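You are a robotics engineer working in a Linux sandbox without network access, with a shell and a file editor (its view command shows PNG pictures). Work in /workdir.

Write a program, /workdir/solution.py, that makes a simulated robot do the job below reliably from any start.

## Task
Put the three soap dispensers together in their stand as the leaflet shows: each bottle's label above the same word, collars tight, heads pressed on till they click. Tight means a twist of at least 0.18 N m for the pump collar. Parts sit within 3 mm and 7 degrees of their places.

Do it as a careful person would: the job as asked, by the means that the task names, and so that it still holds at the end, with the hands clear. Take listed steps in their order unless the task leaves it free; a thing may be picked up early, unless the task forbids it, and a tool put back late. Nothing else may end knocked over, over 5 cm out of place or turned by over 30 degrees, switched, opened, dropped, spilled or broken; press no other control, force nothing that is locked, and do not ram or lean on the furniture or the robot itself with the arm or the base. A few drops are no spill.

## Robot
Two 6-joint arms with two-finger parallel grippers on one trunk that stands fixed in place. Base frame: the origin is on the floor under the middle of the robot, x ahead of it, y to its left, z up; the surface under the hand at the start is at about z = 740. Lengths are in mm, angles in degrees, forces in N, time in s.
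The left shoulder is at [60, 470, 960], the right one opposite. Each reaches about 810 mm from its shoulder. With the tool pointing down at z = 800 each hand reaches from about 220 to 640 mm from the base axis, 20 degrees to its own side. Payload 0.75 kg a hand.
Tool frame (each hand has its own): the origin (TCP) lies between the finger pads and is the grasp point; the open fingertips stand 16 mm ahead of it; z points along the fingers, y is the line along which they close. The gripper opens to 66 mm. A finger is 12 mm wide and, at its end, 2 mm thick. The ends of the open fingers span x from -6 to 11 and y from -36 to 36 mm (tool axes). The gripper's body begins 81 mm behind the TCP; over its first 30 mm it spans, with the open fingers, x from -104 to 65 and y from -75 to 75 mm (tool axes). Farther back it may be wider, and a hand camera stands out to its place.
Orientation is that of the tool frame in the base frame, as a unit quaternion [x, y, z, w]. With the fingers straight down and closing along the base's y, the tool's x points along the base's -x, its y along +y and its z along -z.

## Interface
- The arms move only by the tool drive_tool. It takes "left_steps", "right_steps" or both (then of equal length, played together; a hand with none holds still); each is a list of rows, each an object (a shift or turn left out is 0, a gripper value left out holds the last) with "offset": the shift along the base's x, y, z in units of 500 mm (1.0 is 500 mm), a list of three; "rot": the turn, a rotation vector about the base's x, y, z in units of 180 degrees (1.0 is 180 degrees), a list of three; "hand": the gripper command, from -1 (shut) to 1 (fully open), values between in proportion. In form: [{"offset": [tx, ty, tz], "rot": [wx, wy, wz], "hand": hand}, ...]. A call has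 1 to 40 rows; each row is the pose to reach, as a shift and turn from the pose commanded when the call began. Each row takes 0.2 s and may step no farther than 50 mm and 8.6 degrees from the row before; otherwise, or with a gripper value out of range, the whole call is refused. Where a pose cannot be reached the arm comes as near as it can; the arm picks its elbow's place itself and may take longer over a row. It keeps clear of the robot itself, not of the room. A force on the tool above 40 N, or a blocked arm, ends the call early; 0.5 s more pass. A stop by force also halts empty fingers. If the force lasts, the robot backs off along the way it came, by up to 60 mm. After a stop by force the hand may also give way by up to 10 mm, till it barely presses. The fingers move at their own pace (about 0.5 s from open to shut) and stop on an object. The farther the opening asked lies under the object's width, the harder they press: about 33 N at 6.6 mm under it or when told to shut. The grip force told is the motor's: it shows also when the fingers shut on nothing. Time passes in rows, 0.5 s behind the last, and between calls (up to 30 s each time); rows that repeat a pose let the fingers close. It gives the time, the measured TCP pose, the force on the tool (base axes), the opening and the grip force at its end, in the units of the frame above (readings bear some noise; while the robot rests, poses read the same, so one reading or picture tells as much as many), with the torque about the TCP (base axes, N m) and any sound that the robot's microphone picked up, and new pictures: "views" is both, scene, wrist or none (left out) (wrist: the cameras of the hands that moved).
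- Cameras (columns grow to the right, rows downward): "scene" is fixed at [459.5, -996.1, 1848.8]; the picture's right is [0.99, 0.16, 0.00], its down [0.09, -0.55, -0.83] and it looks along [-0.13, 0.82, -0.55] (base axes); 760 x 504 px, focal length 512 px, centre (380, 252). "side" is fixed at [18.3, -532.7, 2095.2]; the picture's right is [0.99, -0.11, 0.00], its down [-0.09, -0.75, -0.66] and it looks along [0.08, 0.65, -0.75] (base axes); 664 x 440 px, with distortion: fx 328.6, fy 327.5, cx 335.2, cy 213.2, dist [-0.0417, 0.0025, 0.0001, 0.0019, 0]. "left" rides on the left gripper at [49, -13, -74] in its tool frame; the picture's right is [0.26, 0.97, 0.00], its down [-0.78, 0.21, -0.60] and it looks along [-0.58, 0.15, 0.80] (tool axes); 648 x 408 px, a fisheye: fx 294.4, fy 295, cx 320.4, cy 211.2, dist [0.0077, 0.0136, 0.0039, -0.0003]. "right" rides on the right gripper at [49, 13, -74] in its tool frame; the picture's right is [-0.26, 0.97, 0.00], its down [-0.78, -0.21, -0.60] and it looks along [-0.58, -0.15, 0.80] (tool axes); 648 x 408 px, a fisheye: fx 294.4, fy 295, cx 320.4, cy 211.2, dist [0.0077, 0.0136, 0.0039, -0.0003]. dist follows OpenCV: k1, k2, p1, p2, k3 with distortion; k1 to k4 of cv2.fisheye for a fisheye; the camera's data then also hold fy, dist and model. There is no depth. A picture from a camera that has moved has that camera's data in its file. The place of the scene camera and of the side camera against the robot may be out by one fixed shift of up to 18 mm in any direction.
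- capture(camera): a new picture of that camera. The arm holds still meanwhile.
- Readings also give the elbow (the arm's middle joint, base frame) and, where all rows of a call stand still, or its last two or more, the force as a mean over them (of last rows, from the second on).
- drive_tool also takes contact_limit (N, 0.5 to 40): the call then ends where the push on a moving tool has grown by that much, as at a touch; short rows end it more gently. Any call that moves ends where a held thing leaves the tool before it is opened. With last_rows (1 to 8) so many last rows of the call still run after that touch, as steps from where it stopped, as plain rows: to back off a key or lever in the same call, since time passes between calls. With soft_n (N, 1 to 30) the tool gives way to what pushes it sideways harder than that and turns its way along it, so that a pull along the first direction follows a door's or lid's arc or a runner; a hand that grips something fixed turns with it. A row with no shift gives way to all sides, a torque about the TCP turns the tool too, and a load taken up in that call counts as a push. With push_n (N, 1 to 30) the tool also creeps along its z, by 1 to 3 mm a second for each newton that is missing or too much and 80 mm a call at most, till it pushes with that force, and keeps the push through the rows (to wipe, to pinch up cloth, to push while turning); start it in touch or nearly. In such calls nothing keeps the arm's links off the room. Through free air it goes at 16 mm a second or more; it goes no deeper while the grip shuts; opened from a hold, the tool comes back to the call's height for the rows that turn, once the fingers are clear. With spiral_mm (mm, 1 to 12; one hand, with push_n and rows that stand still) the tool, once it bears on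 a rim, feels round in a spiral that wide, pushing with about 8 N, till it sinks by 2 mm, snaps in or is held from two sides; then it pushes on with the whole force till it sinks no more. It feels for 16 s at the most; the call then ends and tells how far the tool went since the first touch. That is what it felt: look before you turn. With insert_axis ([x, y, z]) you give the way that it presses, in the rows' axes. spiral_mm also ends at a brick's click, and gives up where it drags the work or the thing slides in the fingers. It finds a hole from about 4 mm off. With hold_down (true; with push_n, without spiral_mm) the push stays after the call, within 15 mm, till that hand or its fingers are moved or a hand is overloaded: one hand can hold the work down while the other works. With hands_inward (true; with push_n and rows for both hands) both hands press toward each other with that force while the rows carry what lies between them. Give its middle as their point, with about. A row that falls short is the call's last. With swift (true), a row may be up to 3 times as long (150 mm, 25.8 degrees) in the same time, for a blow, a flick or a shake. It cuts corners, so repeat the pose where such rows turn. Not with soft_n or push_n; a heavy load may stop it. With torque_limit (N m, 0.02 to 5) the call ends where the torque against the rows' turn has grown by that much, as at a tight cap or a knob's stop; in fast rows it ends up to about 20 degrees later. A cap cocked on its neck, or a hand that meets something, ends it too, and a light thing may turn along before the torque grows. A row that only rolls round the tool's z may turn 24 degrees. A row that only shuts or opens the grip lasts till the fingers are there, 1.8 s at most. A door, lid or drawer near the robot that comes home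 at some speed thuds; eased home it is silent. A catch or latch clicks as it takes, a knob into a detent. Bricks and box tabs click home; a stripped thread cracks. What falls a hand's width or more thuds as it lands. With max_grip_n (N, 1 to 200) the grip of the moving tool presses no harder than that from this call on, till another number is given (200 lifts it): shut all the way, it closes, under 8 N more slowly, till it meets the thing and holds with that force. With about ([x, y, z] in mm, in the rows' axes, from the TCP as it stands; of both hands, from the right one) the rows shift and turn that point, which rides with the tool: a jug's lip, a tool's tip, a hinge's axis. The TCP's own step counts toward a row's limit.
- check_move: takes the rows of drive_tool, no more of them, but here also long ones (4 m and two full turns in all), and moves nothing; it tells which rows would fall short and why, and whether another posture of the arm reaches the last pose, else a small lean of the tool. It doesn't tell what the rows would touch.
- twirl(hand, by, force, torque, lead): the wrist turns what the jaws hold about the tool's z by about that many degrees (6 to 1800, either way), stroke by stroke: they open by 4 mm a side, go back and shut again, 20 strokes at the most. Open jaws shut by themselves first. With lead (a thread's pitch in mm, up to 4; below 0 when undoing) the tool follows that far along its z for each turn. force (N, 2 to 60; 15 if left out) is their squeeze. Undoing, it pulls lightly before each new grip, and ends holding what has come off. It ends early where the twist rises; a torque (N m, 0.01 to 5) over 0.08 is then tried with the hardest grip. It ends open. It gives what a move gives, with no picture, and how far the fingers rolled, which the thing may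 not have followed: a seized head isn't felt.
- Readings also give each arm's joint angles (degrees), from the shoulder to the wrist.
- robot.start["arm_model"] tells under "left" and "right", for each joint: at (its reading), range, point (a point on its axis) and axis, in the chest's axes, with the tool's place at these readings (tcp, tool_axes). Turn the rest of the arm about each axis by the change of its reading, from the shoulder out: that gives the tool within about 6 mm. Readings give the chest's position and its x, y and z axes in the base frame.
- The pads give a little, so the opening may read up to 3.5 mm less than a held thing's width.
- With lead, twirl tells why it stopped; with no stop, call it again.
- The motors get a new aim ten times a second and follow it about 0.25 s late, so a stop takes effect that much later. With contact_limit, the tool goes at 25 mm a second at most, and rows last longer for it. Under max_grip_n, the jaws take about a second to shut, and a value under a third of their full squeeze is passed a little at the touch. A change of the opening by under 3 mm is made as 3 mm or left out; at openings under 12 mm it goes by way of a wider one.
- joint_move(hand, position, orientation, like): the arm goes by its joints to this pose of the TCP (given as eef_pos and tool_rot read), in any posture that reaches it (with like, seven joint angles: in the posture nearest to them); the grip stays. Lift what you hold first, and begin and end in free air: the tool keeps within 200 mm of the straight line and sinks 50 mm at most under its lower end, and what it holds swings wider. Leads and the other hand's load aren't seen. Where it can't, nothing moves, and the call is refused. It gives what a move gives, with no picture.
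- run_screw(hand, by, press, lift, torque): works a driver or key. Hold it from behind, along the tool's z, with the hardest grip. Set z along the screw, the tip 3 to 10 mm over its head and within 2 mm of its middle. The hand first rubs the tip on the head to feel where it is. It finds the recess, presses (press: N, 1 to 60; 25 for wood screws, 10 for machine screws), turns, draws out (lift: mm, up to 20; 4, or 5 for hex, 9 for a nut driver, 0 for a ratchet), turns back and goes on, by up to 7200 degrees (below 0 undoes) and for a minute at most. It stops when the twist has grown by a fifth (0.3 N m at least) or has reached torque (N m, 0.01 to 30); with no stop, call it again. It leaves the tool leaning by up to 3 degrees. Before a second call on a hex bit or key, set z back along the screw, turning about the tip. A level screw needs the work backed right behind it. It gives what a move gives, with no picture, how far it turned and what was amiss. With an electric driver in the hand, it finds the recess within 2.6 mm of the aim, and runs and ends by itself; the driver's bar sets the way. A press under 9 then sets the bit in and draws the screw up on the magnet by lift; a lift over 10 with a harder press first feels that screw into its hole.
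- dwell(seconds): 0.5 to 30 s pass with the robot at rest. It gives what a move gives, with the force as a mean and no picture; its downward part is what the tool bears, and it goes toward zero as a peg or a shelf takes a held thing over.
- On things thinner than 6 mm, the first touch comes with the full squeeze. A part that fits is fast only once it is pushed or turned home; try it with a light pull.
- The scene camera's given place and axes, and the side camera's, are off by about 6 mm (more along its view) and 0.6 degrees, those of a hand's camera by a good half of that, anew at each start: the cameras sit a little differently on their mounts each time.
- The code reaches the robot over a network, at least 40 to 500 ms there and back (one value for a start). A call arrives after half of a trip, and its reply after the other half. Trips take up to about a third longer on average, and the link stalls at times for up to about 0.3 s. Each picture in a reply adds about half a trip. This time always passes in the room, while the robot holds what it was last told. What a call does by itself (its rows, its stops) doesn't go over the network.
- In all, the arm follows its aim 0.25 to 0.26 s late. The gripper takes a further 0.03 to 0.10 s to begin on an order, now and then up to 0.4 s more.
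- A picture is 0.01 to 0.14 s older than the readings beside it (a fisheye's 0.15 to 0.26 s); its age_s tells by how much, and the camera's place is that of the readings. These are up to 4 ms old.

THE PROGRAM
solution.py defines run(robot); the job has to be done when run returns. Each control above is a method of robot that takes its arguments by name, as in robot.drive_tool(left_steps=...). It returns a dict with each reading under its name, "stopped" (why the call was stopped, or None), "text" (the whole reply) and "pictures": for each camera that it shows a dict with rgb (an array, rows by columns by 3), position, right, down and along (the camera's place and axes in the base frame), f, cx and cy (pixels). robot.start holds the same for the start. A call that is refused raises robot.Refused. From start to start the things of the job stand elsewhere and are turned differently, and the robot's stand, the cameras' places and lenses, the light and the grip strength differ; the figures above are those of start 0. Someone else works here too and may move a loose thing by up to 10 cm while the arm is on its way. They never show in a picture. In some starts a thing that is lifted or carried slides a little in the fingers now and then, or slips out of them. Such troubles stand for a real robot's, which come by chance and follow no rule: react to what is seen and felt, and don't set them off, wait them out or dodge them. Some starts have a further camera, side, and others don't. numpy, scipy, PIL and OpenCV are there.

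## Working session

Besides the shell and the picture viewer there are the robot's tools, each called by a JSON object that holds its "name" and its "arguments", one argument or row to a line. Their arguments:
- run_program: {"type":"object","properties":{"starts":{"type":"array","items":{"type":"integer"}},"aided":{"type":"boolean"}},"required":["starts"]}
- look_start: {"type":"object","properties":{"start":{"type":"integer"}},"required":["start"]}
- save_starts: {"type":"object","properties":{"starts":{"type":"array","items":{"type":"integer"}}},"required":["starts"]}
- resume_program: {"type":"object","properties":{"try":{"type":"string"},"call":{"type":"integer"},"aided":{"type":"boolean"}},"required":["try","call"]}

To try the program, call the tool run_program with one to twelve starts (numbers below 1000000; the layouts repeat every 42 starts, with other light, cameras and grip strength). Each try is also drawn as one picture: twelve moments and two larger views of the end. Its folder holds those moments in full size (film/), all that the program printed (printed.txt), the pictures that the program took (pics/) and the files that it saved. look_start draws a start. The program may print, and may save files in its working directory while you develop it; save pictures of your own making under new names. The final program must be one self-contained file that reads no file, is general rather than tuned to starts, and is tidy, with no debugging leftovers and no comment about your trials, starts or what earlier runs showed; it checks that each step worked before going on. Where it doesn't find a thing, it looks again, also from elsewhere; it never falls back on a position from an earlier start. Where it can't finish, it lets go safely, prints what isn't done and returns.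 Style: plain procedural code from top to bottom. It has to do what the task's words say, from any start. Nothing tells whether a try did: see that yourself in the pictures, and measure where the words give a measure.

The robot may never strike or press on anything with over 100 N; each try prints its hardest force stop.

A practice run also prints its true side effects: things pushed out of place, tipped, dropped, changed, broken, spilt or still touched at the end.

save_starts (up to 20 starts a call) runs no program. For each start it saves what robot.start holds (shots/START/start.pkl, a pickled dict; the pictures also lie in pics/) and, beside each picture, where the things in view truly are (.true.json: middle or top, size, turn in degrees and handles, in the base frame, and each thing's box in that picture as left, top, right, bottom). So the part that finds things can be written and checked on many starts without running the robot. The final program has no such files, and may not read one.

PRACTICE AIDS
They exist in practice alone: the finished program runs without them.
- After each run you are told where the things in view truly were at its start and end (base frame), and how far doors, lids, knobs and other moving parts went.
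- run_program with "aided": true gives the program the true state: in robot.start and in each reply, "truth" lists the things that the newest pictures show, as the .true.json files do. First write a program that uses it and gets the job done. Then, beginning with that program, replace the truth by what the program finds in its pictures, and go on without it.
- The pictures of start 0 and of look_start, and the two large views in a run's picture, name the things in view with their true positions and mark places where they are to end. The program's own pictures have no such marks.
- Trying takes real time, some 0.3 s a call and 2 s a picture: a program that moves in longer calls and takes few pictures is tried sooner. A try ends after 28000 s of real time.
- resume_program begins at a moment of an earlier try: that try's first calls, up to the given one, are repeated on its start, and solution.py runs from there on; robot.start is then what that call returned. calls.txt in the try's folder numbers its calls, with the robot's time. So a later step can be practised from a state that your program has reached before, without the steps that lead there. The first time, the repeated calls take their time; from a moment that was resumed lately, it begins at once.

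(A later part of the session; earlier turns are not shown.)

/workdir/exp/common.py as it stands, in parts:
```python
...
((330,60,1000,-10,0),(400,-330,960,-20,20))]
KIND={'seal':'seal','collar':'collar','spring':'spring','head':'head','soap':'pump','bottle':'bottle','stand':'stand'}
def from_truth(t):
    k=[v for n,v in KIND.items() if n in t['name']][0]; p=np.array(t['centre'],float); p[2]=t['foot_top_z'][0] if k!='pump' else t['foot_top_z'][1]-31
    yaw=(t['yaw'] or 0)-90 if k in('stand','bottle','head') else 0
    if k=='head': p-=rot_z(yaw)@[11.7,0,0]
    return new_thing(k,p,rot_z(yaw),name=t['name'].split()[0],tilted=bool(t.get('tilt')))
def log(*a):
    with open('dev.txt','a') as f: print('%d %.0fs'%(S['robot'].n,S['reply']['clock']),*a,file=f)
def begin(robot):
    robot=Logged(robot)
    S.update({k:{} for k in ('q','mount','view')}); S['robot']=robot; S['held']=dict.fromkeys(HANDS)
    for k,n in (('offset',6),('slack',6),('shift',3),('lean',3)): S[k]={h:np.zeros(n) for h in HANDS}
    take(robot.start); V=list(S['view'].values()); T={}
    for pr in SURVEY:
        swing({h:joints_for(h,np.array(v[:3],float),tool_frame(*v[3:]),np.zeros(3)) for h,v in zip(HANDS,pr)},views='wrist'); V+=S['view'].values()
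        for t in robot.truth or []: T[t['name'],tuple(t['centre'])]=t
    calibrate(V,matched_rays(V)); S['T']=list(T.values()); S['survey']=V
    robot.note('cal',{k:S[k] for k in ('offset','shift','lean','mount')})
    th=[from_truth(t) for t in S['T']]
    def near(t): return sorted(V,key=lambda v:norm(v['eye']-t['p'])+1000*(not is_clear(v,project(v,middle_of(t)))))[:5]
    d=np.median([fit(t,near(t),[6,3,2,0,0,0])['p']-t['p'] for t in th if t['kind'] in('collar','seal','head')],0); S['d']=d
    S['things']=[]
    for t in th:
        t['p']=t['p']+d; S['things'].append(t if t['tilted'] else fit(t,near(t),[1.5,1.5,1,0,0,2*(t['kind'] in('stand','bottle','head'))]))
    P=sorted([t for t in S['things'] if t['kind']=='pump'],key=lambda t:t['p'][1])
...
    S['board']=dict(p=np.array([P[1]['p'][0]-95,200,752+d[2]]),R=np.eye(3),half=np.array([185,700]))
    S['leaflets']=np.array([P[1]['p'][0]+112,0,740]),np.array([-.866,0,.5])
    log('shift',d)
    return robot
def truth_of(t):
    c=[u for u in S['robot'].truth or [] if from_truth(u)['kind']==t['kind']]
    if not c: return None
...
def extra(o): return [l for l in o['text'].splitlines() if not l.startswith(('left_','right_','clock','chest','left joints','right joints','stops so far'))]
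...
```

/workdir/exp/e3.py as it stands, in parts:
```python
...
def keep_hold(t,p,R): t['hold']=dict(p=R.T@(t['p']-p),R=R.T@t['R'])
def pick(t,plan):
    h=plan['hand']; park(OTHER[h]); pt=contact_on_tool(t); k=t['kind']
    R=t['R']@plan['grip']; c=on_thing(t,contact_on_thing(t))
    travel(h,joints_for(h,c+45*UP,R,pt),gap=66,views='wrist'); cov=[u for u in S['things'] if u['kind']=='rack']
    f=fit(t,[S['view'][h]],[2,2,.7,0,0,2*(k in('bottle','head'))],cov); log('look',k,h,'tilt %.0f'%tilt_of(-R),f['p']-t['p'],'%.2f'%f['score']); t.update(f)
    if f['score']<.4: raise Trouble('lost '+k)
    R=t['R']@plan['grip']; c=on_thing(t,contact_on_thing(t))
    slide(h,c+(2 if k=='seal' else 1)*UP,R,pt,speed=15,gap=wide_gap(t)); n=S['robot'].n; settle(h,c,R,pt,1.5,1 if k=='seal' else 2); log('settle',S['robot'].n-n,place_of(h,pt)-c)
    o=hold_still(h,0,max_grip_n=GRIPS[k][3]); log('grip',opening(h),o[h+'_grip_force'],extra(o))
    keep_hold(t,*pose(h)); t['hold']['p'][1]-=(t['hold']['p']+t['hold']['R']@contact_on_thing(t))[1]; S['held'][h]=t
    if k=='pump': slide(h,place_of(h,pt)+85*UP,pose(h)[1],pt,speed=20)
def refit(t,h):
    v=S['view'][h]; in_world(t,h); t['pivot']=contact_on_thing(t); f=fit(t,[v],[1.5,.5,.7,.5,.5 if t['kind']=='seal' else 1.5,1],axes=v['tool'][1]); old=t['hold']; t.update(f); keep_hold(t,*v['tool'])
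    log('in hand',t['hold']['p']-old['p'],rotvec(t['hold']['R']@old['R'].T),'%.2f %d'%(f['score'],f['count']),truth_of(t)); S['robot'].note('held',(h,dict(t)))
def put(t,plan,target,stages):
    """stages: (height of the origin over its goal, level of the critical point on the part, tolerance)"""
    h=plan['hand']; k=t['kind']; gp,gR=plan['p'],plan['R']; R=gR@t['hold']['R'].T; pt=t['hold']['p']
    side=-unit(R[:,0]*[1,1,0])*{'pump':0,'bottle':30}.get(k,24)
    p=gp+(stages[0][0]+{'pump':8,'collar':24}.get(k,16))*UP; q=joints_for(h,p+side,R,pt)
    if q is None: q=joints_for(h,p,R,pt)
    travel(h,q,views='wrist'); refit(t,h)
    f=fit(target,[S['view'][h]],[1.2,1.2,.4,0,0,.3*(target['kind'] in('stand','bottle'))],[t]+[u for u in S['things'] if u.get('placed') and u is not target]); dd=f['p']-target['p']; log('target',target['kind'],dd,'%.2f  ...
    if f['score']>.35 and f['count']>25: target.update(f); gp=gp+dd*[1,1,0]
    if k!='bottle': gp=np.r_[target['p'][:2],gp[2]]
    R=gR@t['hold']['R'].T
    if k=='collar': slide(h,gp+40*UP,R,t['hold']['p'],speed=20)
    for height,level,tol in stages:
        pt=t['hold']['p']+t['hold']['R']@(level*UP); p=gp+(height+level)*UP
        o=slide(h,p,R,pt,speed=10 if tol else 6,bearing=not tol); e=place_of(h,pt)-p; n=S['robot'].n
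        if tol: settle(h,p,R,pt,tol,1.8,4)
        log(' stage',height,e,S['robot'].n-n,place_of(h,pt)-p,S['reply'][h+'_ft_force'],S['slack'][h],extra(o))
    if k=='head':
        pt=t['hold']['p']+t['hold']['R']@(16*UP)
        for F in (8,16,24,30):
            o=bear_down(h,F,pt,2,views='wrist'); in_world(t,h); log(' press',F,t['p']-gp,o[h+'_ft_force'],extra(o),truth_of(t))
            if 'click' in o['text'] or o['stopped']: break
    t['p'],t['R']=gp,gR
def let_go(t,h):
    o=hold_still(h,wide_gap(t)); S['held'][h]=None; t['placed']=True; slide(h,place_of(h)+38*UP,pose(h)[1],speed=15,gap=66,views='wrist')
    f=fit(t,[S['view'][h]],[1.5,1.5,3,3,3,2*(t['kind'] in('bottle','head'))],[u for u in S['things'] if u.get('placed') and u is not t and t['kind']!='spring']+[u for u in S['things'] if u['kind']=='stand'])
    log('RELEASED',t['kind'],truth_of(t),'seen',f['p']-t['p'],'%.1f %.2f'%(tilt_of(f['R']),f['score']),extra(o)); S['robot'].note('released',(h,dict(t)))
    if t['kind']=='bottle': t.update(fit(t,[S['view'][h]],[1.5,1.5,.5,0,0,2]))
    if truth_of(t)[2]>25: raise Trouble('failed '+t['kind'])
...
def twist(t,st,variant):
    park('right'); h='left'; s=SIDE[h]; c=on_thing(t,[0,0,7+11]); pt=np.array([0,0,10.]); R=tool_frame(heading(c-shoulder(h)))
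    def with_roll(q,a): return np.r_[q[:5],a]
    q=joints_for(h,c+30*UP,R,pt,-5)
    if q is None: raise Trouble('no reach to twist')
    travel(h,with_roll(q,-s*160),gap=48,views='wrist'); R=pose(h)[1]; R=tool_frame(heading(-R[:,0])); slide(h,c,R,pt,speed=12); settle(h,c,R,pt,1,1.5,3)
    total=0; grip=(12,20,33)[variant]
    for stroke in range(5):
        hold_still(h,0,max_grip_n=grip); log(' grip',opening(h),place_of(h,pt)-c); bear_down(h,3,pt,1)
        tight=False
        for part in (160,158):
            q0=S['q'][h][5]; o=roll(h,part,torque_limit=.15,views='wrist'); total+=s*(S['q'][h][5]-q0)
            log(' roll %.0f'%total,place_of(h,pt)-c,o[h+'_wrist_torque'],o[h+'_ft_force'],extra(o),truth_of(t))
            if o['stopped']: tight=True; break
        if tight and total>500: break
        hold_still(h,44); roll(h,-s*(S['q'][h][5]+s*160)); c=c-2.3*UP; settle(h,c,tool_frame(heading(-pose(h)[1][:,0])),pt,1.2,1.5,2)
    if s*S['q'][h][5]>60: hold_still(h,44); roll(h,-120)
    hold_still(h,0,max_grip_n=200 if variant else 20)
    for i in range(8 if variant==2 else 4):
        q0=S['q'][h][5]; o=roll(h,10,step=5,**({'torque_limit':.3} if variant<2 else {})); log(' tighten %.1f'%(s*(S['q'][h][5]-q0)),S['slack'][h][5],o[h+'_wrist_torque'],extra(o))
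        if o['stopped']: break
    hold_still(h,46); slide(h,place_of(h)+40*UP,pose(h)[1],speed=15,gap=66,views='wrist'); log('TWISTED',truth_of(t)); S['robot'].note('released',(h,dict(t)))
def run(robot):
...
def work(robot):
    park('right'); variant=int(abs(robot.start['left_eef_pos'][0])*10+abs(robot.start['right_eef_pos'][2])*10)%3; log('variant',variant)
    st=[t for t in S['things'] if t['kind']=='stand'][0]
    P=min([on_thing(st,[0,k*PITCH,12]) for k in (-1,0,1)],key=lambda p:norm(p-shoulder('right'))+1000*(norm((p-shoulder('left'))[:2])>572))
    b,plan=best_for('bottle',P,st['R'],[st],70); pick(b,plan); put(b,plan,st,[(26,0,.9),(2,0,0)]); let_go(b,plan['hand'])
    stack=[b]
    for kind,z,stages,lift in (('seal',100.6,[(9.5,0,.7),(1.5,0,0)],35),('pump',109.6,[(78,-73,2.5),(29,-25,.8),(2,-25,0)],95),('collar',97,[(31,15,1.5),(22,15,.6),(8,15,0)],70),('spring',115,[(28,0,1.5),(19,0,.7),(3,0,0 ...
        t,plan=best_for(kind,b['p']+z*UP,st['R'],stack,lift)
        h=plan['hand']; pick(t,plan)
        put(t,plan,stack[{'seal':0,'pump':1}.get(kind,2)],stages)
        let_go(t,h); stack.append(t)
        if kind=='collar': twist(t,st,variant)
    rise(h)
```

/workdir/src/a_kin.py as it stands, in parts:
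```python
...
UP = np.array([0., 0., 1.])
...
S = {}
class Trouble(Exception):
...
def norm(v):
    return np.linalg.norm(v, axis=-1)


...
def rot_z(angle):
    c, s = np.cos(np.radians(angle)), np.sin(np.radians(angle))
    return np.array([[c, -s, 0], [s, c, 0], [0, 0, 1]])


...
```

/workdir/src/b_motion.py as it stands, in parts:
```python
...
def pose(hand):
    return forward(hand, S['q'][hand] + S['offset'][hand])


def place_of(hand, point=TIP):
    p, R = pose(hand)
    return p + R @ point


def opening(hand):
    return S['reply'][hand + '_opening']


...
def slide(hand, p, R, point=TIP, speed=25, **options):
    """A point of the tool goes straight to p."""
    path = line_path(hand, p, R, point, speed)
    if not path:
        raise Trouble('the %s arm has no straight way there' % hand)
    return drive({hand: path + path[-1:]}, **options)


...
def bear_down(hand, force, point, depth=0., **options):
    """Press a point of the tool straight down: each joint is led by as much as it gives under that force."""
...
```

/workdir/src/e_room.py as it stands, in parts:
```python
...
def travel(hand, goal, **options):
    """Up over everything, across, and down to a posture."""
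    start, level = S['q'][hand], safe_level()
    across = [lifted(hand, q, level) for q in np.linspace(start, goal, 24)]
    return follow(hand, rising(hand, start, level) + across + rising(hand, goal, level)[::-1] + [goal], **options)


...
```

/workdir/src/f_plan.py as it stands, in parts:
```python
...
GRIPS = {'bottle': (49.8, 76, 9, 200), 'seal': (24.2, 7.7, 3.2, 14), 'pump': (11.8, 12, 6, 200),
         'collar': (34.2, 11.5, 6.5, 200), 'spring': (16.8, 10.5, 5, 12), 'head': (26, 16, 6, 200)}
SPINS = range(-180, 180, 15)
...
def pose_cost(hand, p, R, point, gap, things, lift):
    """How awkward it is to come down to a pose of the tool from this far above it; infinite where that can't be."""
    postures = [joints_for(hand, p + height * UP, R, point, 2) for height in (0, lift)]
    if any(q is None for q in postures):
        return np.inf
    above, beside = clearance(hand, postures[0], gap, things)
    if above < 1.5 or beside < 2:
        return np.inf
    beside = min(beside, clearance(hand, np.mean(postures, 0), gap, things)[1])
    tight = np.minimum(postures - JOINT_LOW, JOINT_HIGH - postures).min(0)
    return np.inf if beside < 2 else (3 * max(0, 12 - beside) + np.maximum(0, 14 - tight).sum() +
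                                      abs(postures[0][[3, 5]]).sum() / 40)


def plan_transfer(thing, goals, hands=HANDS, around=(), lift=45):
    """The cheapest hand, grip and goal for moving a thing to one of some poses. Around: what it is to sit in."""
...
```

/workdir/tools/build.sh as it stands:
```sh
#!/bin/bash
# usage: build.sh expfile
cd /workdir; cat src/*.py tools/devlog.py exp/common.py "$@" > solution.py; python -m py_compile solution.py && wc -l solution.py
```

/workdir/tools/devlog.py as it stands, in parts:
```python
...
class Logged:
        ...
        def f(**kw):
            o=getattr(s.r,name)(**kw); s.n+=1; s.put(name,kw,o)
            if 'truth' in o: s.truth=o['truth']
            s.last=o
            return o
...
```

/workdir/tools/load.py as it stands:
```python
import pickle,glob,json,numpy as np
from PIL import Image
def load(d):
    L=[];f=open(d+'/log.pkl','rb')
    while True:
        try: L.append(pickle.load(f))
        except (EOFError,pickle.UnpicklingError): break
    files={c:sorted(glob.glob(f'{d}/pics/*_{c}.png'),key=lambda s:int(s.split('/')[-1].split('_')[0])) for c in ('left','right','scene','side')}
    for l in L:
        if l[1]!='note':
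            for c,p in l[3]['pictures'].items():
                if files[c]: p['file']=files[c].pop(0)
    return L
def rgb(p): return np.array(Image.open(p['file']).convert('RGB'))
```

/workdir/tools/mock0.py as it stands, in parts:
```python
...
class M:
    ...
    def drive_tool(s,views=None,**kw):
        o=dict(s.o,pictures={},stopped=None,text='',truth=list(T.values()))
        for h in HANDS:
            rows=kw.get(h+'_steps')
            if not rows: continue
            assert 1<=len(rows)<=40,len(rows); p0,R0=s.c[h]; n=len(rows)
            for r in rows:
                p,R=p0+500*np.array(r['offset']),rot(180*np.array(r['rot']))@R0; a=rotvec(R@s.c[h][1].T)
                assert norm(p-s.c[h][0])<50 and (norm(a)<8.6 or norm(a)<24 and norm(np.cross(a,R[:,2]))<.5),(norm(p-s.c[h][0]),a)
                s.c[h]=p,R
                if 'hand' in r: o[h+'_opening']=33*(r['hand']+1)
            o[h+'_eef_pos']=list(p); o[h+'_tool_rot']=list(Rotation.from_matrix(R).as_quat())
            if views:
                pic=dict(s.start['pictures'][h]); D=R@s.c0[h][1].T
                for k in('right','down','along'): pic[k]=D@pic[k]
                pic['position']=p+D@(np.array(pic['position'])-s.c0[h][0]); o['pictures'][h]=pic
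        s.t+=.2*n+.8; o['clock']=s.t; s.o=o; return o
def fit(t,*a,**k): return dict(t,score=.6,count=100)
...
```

View /workdir/view/a.png

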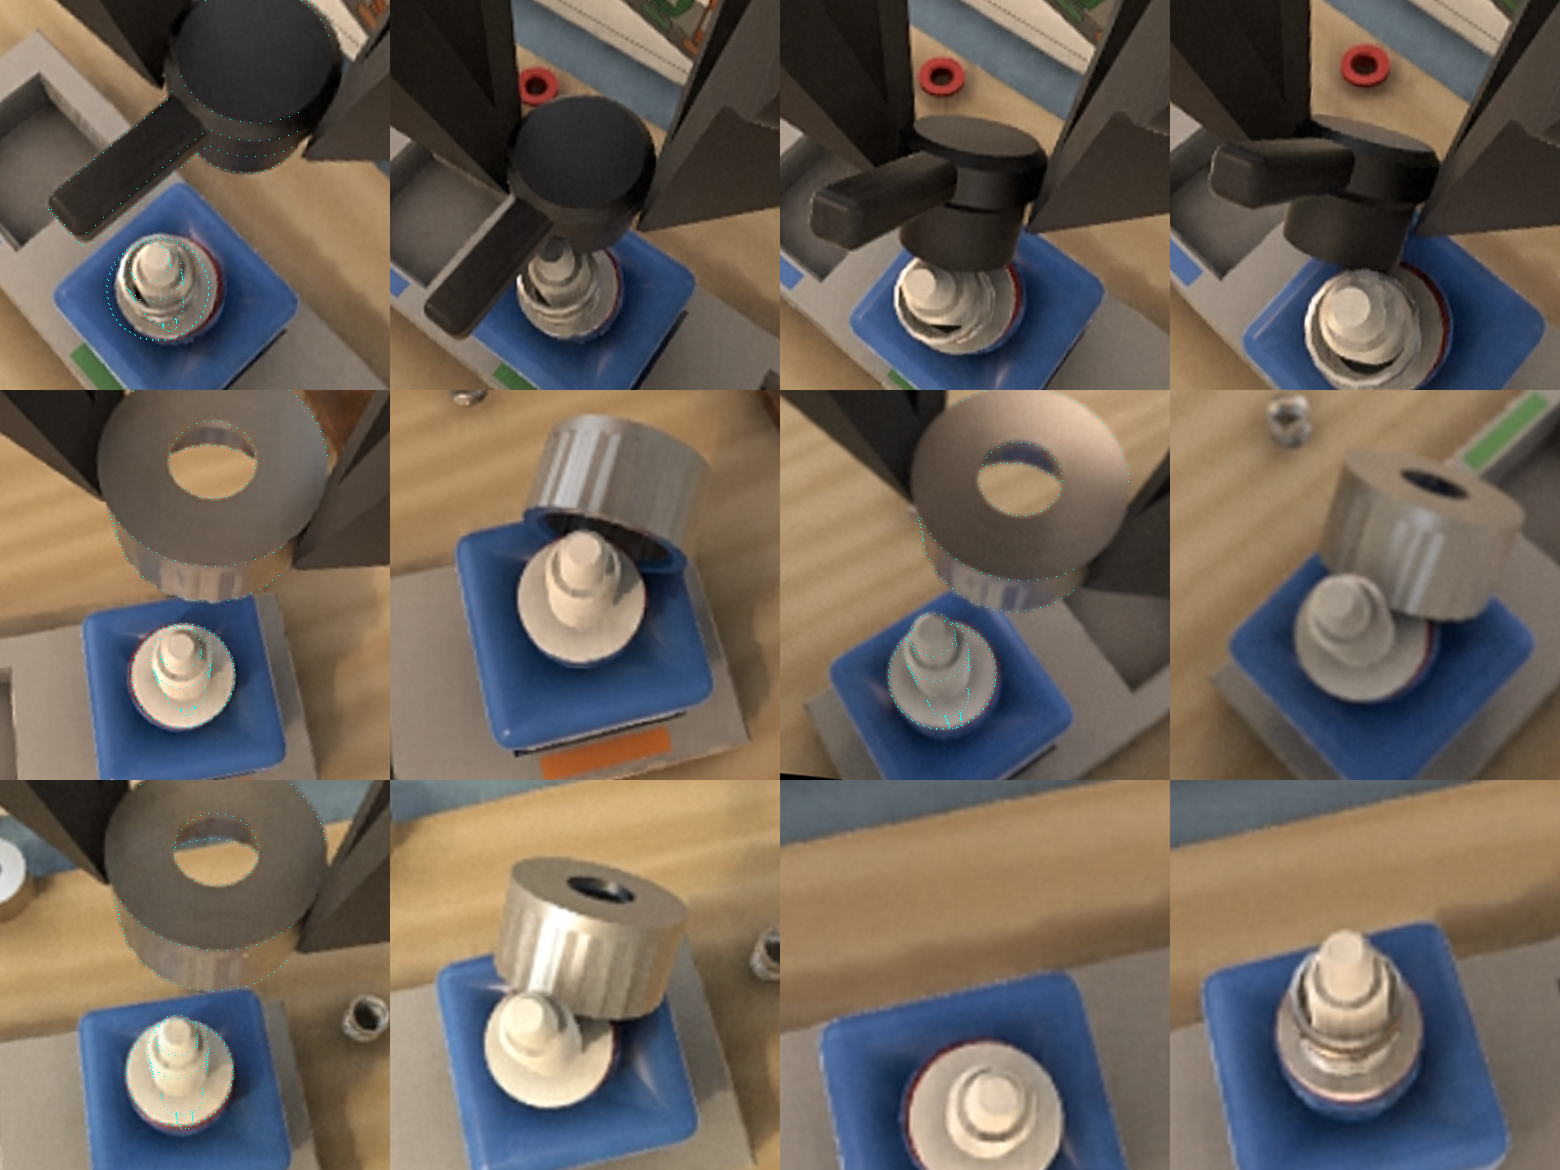

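```bash
cd /workdir; python - <<'E'
s=open('exp/e3.py').read()
s=s.replace("p=gp+(stages[0][0]+{'pump':8,'collar':24}.get(k,16))*UP;","top={'pump':88,'collar':58,'bottle':38,'seal':21,'spring':40,'head':25}[k]; p=gp+top*UP;")
s=s.replace("    if k=='collar': slide(h,gp+40*UP,R,t['hold']['p'],speed=20)\n","    slide(h,gp+top*UP,R,t['hold']['p'],speed=12); log(' across',place_of(h,t['hold']['p'])-gp-top*UP,'elbow %.0f'%S['q'][h][2])\n")
s=s.replace("f=fit(target,[S['view'][h]],[1.2,1.2,.4,0,0,","f=fit(target,[S['view'][h]],[1.2,1.2,1.2,0,0,")
s=s.replace("gp=gp+dd*[1,1,0]","gp=gp+dd")
s=s.replace("if k!='bottle': gp=np.r_[target['p'][:2],gp[2]]","if k!='bottle': gp=target['p']+{'seal':100.6,'pump':9,'collar':-12.6,'spring':18,'head':33.5}[k]*UP")
s=s.replace("stack[{'seal':0,'pump':1}.get(kind,2)]","stack[{'seal':0,'pump':1,'collar':2}.get(kind,3)]")
s=s.replace("t.update(fit(t,[S['view'][h]],[1.5,1.5,.5,0,0,2]))","t.update(fit(t,[S['view'][h]],[1.5,1.5,2,0,0,2]))\n    elif t['kind']!='collar' and f['score']>.5: t['p']=f['p']")
s=s.replace("[(31,15,1.5),(22,15,.6),(8,15,0)]","[(33,15,1.5),(22.5,15,.6),(8,15,0)]").replace("[(13,0,.7),(4,0,0)]","[(14,0,.7),(6,0,0)]").replace("[(28,0,1.5),(19,0,.7),(3,0,0)]","[(29,0,1.5),(19,0,.7),(3,0,0)]")
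s=s.replace(">572)",">545)")
s=s.replace("    keep_hold(t,*pose(h)); t['hold']","""    if opening(h)<GRIPS[k][0]-5:
        slide(h,place_of(h)+120*UP,pose(h)[1],gap=66,views='wrist'); u=min([from_truth(u) for u in S['robot'].truth if from_truth(u)['kind']==k and min(norm(from_truth(u)['p']-w['p']) for w in S['things'])>20],key=lambda u:norm(u['p']-t['p']),default=None)
        if u is None: raise Trouble('gone')
        t.update(p=u['p']+S['d'],R=u['R']); t.update(fit(t,[S['view'][h]],[4,4,.5,0,0,2])); plan.update(plan_transfer(t,[(plan['p'],plan['R']@rot_z(s)) for s in (SPINS if k not in('bottle','head') else [0])],around=[u for u in S['things'] if u.get('placed') or u['kind']=='stand'])); return pick(t,plan)
    keep_hold(t,*pose(h)); t['hold']""")
s=s.replace("h=plan['hand']; pick(t,plan)\n","pick(t,plan); h=plan['hand']\n")
s=s.replace("travel(h,q,views='wrist'); refit(t,h)","travel(h,q,views='wrist')\n    if S['reply']['stopped']: log(extra(S['reply']),truth_of(t)); raise Trouble('dropped')\n    refit(t,h)")
s=s.replace("log('TWISTED',truth_of(t));","f=fit(t,[S['view'][h]],[1,1,3,0,0,0]); log('TWISTED',truth_of(t),f['p']-t['p'],f['score']); t['p']=f['p'];")
s=s.replace("for F in (8,16,24,30):","for F in (6,12,18,24,30):").replace("bear_down(h,F,pt,2,views='wrist')","bear_down(h,F,pt,1,views='wrist')")
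s=s.replace("grip=(12,20,33)[variant]","grip=(15,20,33)[variant]")
open('exp/e3.py','w').write(s)
s=open('exp/common.py').read()
s=s.replace("'stand':'stand'}","'stand':'stand','board':'rack'}").replace("th=[from_truth(t) for t in S['T']]","th=[from_truth(t) for t in S['T'] if 'board' not in t['name']]")
open('exp/common.py','w').write(s)
s=open('src/f_plan.py').read()
s=s.replace("abs(postures[0][[3, 5]]).sum() / 40)","max(0, 60 - postures[0][2]) + abs(postures[0][[3, 5]]).sum() / 40)")
open('src/f_plan.py','w').write(s)
E
sed -i "s/if 'hand' in r: o\[h+'_opening'\]=33\*(r\['hand'\]+1)/if 'hand' in r: o[h+'_opening']=33*(r['hand']+1) or 50/" tools/mock0.py
tools/build.sh exp/e3.py; for s in 108 43 74; do python tools/mock0.py runs/011_start$s; tail -1 /tmp/mock/dev.txt | cut -c1-100; grep -h "elbow\|look" /tmp/mock/dev.txt | cut -c1-60 | tr '\n' ';'; done
```

```text
1005 solution.py
176 359s RELEASED head ([455.0, 115.0], -95.0, 0, [752.0, 773.0]) seen [0. 0. 0.] 0.0 0.60 []
12 60s look bottle left tilt 0 [0. 0. 0.] 0.60;22 81s  across [1.96 0.88 7.38] elbow 80;30 97s look seal left tilt 0 [0. 0. 0.] 0.60;39 111s  across [ 0.41 -1.18  8.51] elbow 76;48 128s look pump left tilt 35 [0. 0. 0.] 0.60;55 146s  across [ 2.16 -0.02  7.05] elbow 53;65 167s look collar left tilt 0 [0. 0. 0.] 0.60;74 183s  across [ 0.19 -0.56  8.02] elbow 72;134 294s look spring left tilt 12 [0. 0. 0.] 0.60;143 309s  across [-0.37 -1.67  4.96] elbow 87;155 327s look head left tilt 0 [0. 0. 0.] 0.60;164 341s  across [ 0.54 -0.08  5.08] elbow 72;174 365s RELEASED head ([596.0, 253.0], 79.0, 0, [752.0, 773.0]) seen [0. 0. 0.] 0.0 0.60 []
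12 59s look bottle left tilt 0 [0. 0. 0.] 0.60;21 75s  across [ 1.18 -1.8   7.28] elbow 58;29 90s look seal left tilt 0 [0. 0. 0.] 0.60;38 106s  across [0.34 0.1  7.27] elbow 56;45 124s look pump right tilt 45 [0. 0. 0.] 0.60;53 138s  across [ 1.06 -1.77 11.58] elbow 45;65 166s look collar left tilt 0 [0. 0. 0.] 0.60;71 179s  across [0.6  0.23 5.85] elbow 51;133 292s look spring left tilt 24 [0. 0. 0.] 0.60;142 306s  across [-0.17 -0.38  5.09] elbow 85;154 329s look head left tilt 0 [0. 0. 0.] 0.60;163 347s  across [ 0.92  1.08 -1.1 ] elbow 52;no plan head
157 325s RELEASED spring ([401.0, 71.0], -176.0, 0, [752.0, 768.0]) seen [0. 0. 0.] 0.0 0.60 []
12 57s look bottle left tilt 0 [0. 0. 0.] 0.60;21 73s  across [ 1.94 -0.08  5.93] elbow 107;29 89s look seal left tilt 0 [0. 0. 0.] 0.60;38 105s  across [0.29 0.1  6.05] elbow 105;47 124s look pump right tilt 45 [0. 0. 0.] 0.60;56 145s  across [0.66 0.66 1.43] elbow 34;69 173s look collar left tilt 0 [0. 0. 0.] 0.60;75 183s  across [ 0.17 -1.08  6.37] elbow 101;138 298s look spring left tilt 0 [0. 0. 0.] 0.60;147 312s  across [-0.7  -0.55  3.41] elbow 101;
```

```bash
cd /workdir; ls; wc -l src/*.py exp/*.py tools/*; cat exp/e3.py exp/common.py
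```

```text
__pycache__
exp
pics
runs
shots
solution.py
src
start0
tools
view
   105 src/a_kin.py
   179 src/b_motion.py
   156 src/c_camera.py
   186 src/d_shapes.py
   128 src/e_room.py
    77 src/f_plan.py
    59 exp/common.py
    52 exp/e1.py
    72 exp/e2.py
    97 exp/e3.py
    11 tools/an1.py
    17 tools/an2.py
    32 tools/base0.py
     3 tools/build.sh
    12 tools/cal008.pkl
    30 tools/cal1.py
    42 tools/cal2.py
    68 tools/cal3.py
    13 tools/cam0.py
    18 tools/devlog.py
    45 tools/dims.py
    47 tools/fitk.py
    60 tools/h.py
     9 tools/kin.py
    21 tools/kin0.py
    14 tools/load.py
    35 tools/mock0.py
    18 tools/mont.py
    18 tools/servo.py
    63 tools/sfm.py
    10 tools/tab.py
    12 tools/tab2.py
    17 tools/tips.py
  1726 total
def in_world(t,hand):
    p,R=pose(hand); t['p'],t['R']=p+R@t['hold']['p'],R@t['hold']['R']
def keep_hold(t,p,R): t['hold']=dict(p=R.T@(t['p']-p),R=R.T@t['R'])
def pick(t,plan):
    h=plan['hand']; park(OTHER[h]); pt=contact_on_tool(t); k=t['kind']
    R=t['R']@plan['grip']; c=on_thing(t,contact_on_thing(t))
    travel(h,joints_for(h,c+45*UP,R,pt),gap=66,views='wrist'); cov=[u for u in S['things'] if u['kind']=='rack']
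    f=fit(t,[S['view'][h]],[2,2,.7,0,0,2*(k in('bottle','head'))],cov); log('look',k,h,'tilt %.0f'%tilt_of(-R),f['p']-t['p'],'%.2f'%f['score']); t.update(f)
    if f['score']<.4: raise Trouble('lost '+k)
    R=t['R']@plan['grip']; c=on_thing(t,contact_on_thing(t))
    slide(h,c+(2 if k=='seal' else 1)*UP,R,pt,speed=15,gap=wide_gap(t)); n=S['robot'].n; settle(h,c,R,pt,1.5,1 if k=='seal' else 2); log('settle',S['robot'].n-n,place_of(h,pt)-c)
    o=hold_still(h,0,max_grip_n=GRIPS[k][3]); log('grip',opening(h),o[h+'_grip_force'],extra(o))
    if opening(h)<GRIPS[k][0]-5:
        slide(h,place_of(h)+120*UP,pose(h)[1],gap=66,views='wrist'); u=min([from_truth(u) for u in S['robot'].truth if from_truth(u)['kind']==k and min(norm(from_truth(u)['p']-w['p']) for w in S['things'])>20],key=lambda u:norm(u['p']-t['p']),default=None)
        if u is None: raise Trouble('gone')
        t.update(p=u['p']+S['d'],R=u['R']); t.update(fit(t,[S['view'][h]],[4,4,.5,0,0,2])); plan.update(plan_transfer(t,[(plan['p'],plan['R']@rot_z(s)) for s in (SPINS if k not in('bottle','head') else [0])],around=[u for u in S['things'] if u.get('placed') or u['kind']=='stand'])); return pick(t,plan)
    keep_hold(t,*pose(h)); t['hold']['p'][1]-=(t['hold']['p']+t['hold']['R']@contact_on_thing(t))[1]; S['held'][h]=t
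    if k=='pump': slide(h,place_of(h,pt)+85*UP,pose(h)[1],pt,speed=20)
def refit(t,h):
    v=S['view'][h]; in_world(t,h); t['pivot']=contact_on_thing(t); f=fit(t,[v],[1.5,.5,.7,.5,.5 if t['kind']=='seal' else 1.5,1],axes=v['tool'][1]); old=t['hold']; t.update(f); keep_hold(t,*v['tool'])
    log('in hand',t['hold']['p']-old['p'],rotvec(t['hold']['R']@old['R'].T),'%.2f %d'%(f['score'],f['count']),truth_of(t)); S['robot'].note('held',(h,dict(t)))
def put(t,plan,target,stages):
    """stages: (height of the origin over its goal, level of the critical point on the part, tolerance)"""
    h=plan['hand']; k=t['kind']; gp,gR=plan['p'],plan['R']; R=gR@t['hold']['R'].T; pt=t['hold']['p']
    side=-unit(R[:,0]*[1,1,0])*{'pump':0,'bottle':30}.get(k,24)
    top={'pump':88,'collar':58,'bottle':38,'seal':21,'spring':40,'head':25}[k]; p=gp+top*UP; q=joints_for(h,p+side,R,pt)
    if q is None: q=joints_for(h,p,R,pt)
    travel(h,q,views='wrist')
    if S['reply']['stopped']: log(extra(S['reply']),truth_of(t)); raise Trouble('dropped')
    refit(t,h)
    f=fit(target,[S['view'][h]],[1.2,1.2,1.2,0,0,.3*(target['kind'] in('stand','bottle'))],[t]+[u for u in S['things'] if u.get('placed') and u is not target]); dd=f['p']-target['p']; log('target',target['kind'],dd,'%.2f %d'%(f['score'],f['count'])); S['robot'].note('target',(h,dict(f)))
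    if f['score']>.35 and f['count']>25: target.update(f); gp=gp+dd
    if k!='bottle': gp=target['p']+{'seal':100.6,'pump':9,'collar':-12.6,'spring':18,'head':33.5}[k]*UP
    R=gR@t['hold']['R'].T
    slide(h,gp+top*UP,R,t['hold']['p'],speed=12); log(' across',place_of(h,t['hold']['p'])-gp-top*UP,'elbow %.0f'%S['q'][h][2])
    for height,level,tol in stages:
        pt=t['hold']['p']+t['hold']['R']@(level*UP); p=gp+(height+level)*UP
        o=slide(h,p,R,pt,speed=10 if tol else 6,bearing=not tol); e=place_of(h,pt)-p; n=S['robot'].n
        if tol: settle(h,p,R,pt,tol,1.8,4)
        log(' stage',height,e,S['robot'].n-n,place_of(h,pt)-p,S['reply'][h+'_ft_force'],S['slack'][h],extra(o))
    if k=='head':
        pt=t['hold']['p']+t['hold']['R']@(16*UP)
        for F in (6,12,18,24,30):
            o=bear_down(h,F,pt,1,views='wrist'); in_world(t,h); log(' press',F,t['p']-gp,o[h+'_ft_force'],extra(o),truth_of(t))
            if 'click' in o['text'] or o['stopped']: break
    t['p'],t['R']=gp,gR
def let_go(t,h):
    o=hold_still(h,wide_gap(t)); S['held'][h]=None; t['placed']=True; slide(h,place_of(h)+38*UP,pose(h)[1],speed=15,gap=66,views='wrist')
    f=fit(t,[S['view'][h]],[1.5,1.5,3,3,3,2*(t['kind'] in('bottle','head'))],[u for u in S['things'] if u.get('placed') and u is not t and t['kind']!='spring']+[u for u in S['things'] if u['kind']=='stand'])
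    log('RELEASED',t['kind'],truth_of(t),'seen',f['p']-t['p'],'%.1f %.2f'%(tilt_of(f['R']),f['score']),extra(o)); S['robot'].note('released',(h,dict(t)))
    if t['kind']=='bottle': t.update(fit(t,[S['view'][h]],[1.5,1.5,2,0,0,2]))
    elif t['kind']!='collar' and f['score']>.5: t['p']=f['p']
    if truth_of(t)[2]>25: raise Trouble('failed '+t['kind'])
def best_for(kind,p,R,around,lift,name=None):
    goals=[(p,R@rot_z(s)) for s in (SPINS if kind not in('bottle','head') else [0])]
    C=[(plan_transfer(t,goals,around=around,lift=lift),t) for t in S['things'] if t['kind']==kind and not t['tilted'] and not t.get('placed')]
    plan,t=min(C,key=lambda c:c[0]['cost']+(40 if c[0].get('hand')=='right' else 0))
    if plan['cost']==np.inf: raise Trouble('no plan '+kind)
    return t,plan
def twist(t,st,variant):
    park('right'); h='left'; s=SIDE[h]; c=on_thing(t,[0,0,7+11]); pt=np.array([0,0,10.]); R=tool_frame(heading(c-shoulder(h)))
    def with_roll(q,a): return np.r_[q[:5],a]
    q=joints_for(h,c+30*UP,R,pt,-5)
    if q is None: raise Trouble('no reach to twist')
    travel(h,with_roll(q,-s*160),gap=48,views='wrist'); R=pose(h)[1]; R=tool_frame(heading(-R[:,0])); slide(h,c,R,pt,speed=12); settle(h,c,R,pt,1,1.5,3)
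    total=0; grip=(15,20,33)[variant]
    for stroke in range(5):
        hold_still(h,0,max_grip_n=grip); log(' grip',opening(h),place_of(h,pt)-c); bear_down(h,3,pt,1)
        tight=False
        for part in (160,158):
            q0=S['q'][h][5]; o=roll(h,part,torque_limit=.15,views='wrist'); total+=s*(S['q'][h][5]-q0)
            log(' roll %.0f'%total,place_of(h,pt)-c,o[h+'_wrist_torque'],o[h+'_ft_force'],extra(o),truth_of(t))
            if o['stopped']: tight=True; break
        if tight and total>500: break
        hold_still(h,44); roll(h,-s*(S['q'][h][5]+s*160)); c=c-2.3*UP; settle(h,c,tool_frame(heading(-pose(h)[1][:,0])),pt,1.2,1.5,2)
    if s*S['q'][h][5]>60: hold_still(h,44); roll(h,-120)
    hold_still(h,0,max_grip_n=200 if variant else 20)
    for i in range(8 if variant==2 else 4):
        q0=S['q'][h][5]; o=roll(h,10,step=5,**({'torque_limit':.3} if variant<2 else {})); log(' tighten %.1f'%(s*(S['q'][h][5]-q0)),S['slack'][h][5],o[h+'_wrist_torque'],extra(o))
        if o['stopped']: break
    hold_still(h,46); slide(h,place_of(h)+40*UP,pose(h)[1],speed=15,gap=66,views='wrist'); f=fit(t,[S['view'][h]],[1,1,3,0,0,0]); log('TWISTED',truth_of(t),f['p']-t['p'],f['score']); t['p']=f['p']; S['robot'].note('released',(h,dict(t)))
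def run(robot):
    try: work(begin(robot))
    except Trouble as e: print(e)
def work(robot):
    park('right'); variant=int(abs(robot.start['left_eef_pos'][0])*10+abs(robot.start['right_eef_pos'][2])*10)%3; log('variant',variant)
    st=[t for t in S['things'] if t['kind']=='stand'][0]
    P=min([on_thing(st,[0,k*PITCH,12]) for k in (-1,0,1)],key=lambda p:norm(p-shoulder('right'))+1000*(norm((p-shoulder('left'))[:2])>545))
    b,plan=best_for('bottle',P,st['R'],[st],70); pick(b,plan); put(b,plan,st,[(26,0,.9),(2,0,0)]); let_go(b,plan['hand'])
    stack=[b]
    for kind,z,stages,lift in (('seal',100.6,[(9.5,0,.7),(1.5,0,0)],35),('pump',109.6,[(78,-73,2.5),(29,-25,.8),(2,-25,0)],95),('collar',97,[(33,15,1.5),(22.5,15,.6),(8,15,0)],70),('spring',115,[(29,0,1.5),(19,0,.7),(3,0,0)],50),('head',130.5,[(14,0,.7),(6,0,0)],45)):
        t,plan=best_for(kind,b['p']+z*UP,st['R'],stack,lift)
        pick(t,plan); h=plan['hand']
        put(t,plan,stack[{'seal':0,'pump':1,'collar':2}.get(kind,3)],stages)
        let_go(t,h); stack.append(t)
        if kind=='collar': twist(t,st,variant)
    rise(h)
SURVEY=[((330,230,1000,-10,-5),(330,-160,1000,10,-5)),
((320,430,1000,0,-5),(320,0,1000,0,-5)),
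((340,620,1000,15,0),(430,-50,990,85,5)),
((520,660,990,-60,0),(480,-150,990,5,10)),
((500,520,990,85,-5),(480,-250,990,80,0)),
((500,420,990,0,0),(470,-350,990,20,0)),
((490,300,990,80,0),(330,-400,1000,0,-5)),
((480,200,990,-15,10),(450,-280,990,-75,0)),
((430,130,990,-85,0),(380,-330,960,30,25)),
((330,60,1000,-10,0),(400,-330,960,-20,20))]
KIND={'seal':'seal','collar':'collar','spring':'spring','head':'head','soap':'pump','bottle':'bottle','stand':'stand','board':'rack'}
def from_truth(t):
    k=[v for n,v in KIND.items() if n in t['name']][0]; p=np.array(t['centre'],float); p[2]=t['foot_top_z'][0] if k!='pump' else t['foot_top_z'][1]-31
    yaw=(t['yaw'] or 0)-90 if k in('stand','bottle','head') else 0
    if k=='head': p-=rot_z(yaw)@[11.7,0,0]
    return new_thing(k,p,rot_z(yaw),name=t['name'].split()[0],tilted=bool(t.get('tilt')))
def log(*a):
    with open('dev.txt','a') as f: print('%d %.0fs'%(S['robot'].n,S['reply']['clock']),*a,file=f)
def begin(robot):
    robot=Logged(robot)
    S.update({k:{} for k in ('q','mount','view')}); S['robot']=robot; S['held']=dict.fromkeys(HANDS)
    for k,n in (('offset',6),('slack',6),('shift',3),('lean',3)): S[k]={h:np.zeros(n) for h in HANDS}
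    take(robot.start); V=list(S['view'].values()); T={}
    for pr in SURVEY:
        swing({h:joints_for(h,np.array(v[:3],float),tool_frame(*v[3:]),np.zeros(3)) for h,v in zip(HANDS,pr)},views='wrist'); V+=S['view'].values()
        for t in robot.truth or []: T[t['name'],tuple(t['centre'])]=t
    calibrate(V,matched_rays(V)); S['T']=list(T.values()); S['survey']=V
    robot.note('cal',{k:S[k] for k in ('offset','shift','lean','mount')})
    th=[from_truth(t) for t in S['T'] if 'board' not in t['name']]
    def near(t): return sorted(V,key=lambda v:norm(v['eye']-t['p'])+1000*(not is_clear(v,project(v,middle_of(t)))))[:5]
    d=np.median([fit(t,near(t),[6,3,2,0,0,0])['p']-t['p'] for t in th if t['kind'] in('collar','seal','head')],0); S['d']=d
    S['things']=[]
    for t in th:
        t['p']=t['p']+d; S['things'].append(t if t['tilted'] else fit(t,near(t),[1.5,1.5,1,0,0,2*(t['kind'] in('stand','bottle','head'))]))
    P=sorted([t for t in S['things'] if t['kind']=='pump'],key=lambda t:t['p'][1])
    S['things'].append(new_thing('rack',P[1]['p']-86*UP,rot_z(heading(P[2]['p']-P[0]['p'])-90),name='rack',tilted=False))
    S['board']=dict(p=np.array([P[1]['p'][0]-95,200,752+d[2]]),R=np.eye(3),half=np.array([185,700]))
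    S['leaflets']=np.array([P[1]['p'][0]+112,0,740]),np.array([-.866,0,.5])
    log('shift',d)
    return robot
def truth_of(t):
    c=[u for u in S['robot'].truth or [] if from_truth(u)['kind']==t['kind']]
    if not c: return None
    u=min(c,key=lambda u:norm(from_truth(u)['p']+S['d']-t['p'])); return u['centre'][:2],u['yaw'],u['tilt'],u['foot_top_z']
def extra(o): return [l for l in o['text'].splitlines() if not l.startswith(('left_','right_','clock','chest','left joints','right joints','stops so far'))]
def spy(hand,c):
    """the other hand's camera looks at c"""
    h=OTHER[hand]; best=None
    for dist in (120,150,190,240,300):
      for tilt in (55,70,85):
        for yaw in range(-90,91,15):
            R=tool_frame(yaw,tilt); a=np.array([20,0,dist]); q=joints_for(h,c,R,a,3)
            if q is None or min(clearance(h,q,66,S['things']))<15: continue
            mine=np.vstack([hand_points(66)@pose(hand)[1].T+pose(hand)[0],np.linspace(*links(hand,S['q'][hand])[:2],6)]); f=forward(h,q); P=hand_points(66)@f[1].T+f[0]
            m=min(norm(mine[:,None]-P[None]).min(),norm(P[:,:2]-c[:2]).min()-40)
            if m>50 and (best is None or m>best[0]): best=m,q
      if best: travel(h,best[1]); return True
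def snap(hand,tag):
    h=OTHER[hand]; o=S['robot'].capture(camera=h); S['robot'].note('spy',(tag,h,S['q'][h].copy(),place_of(hand)))
```

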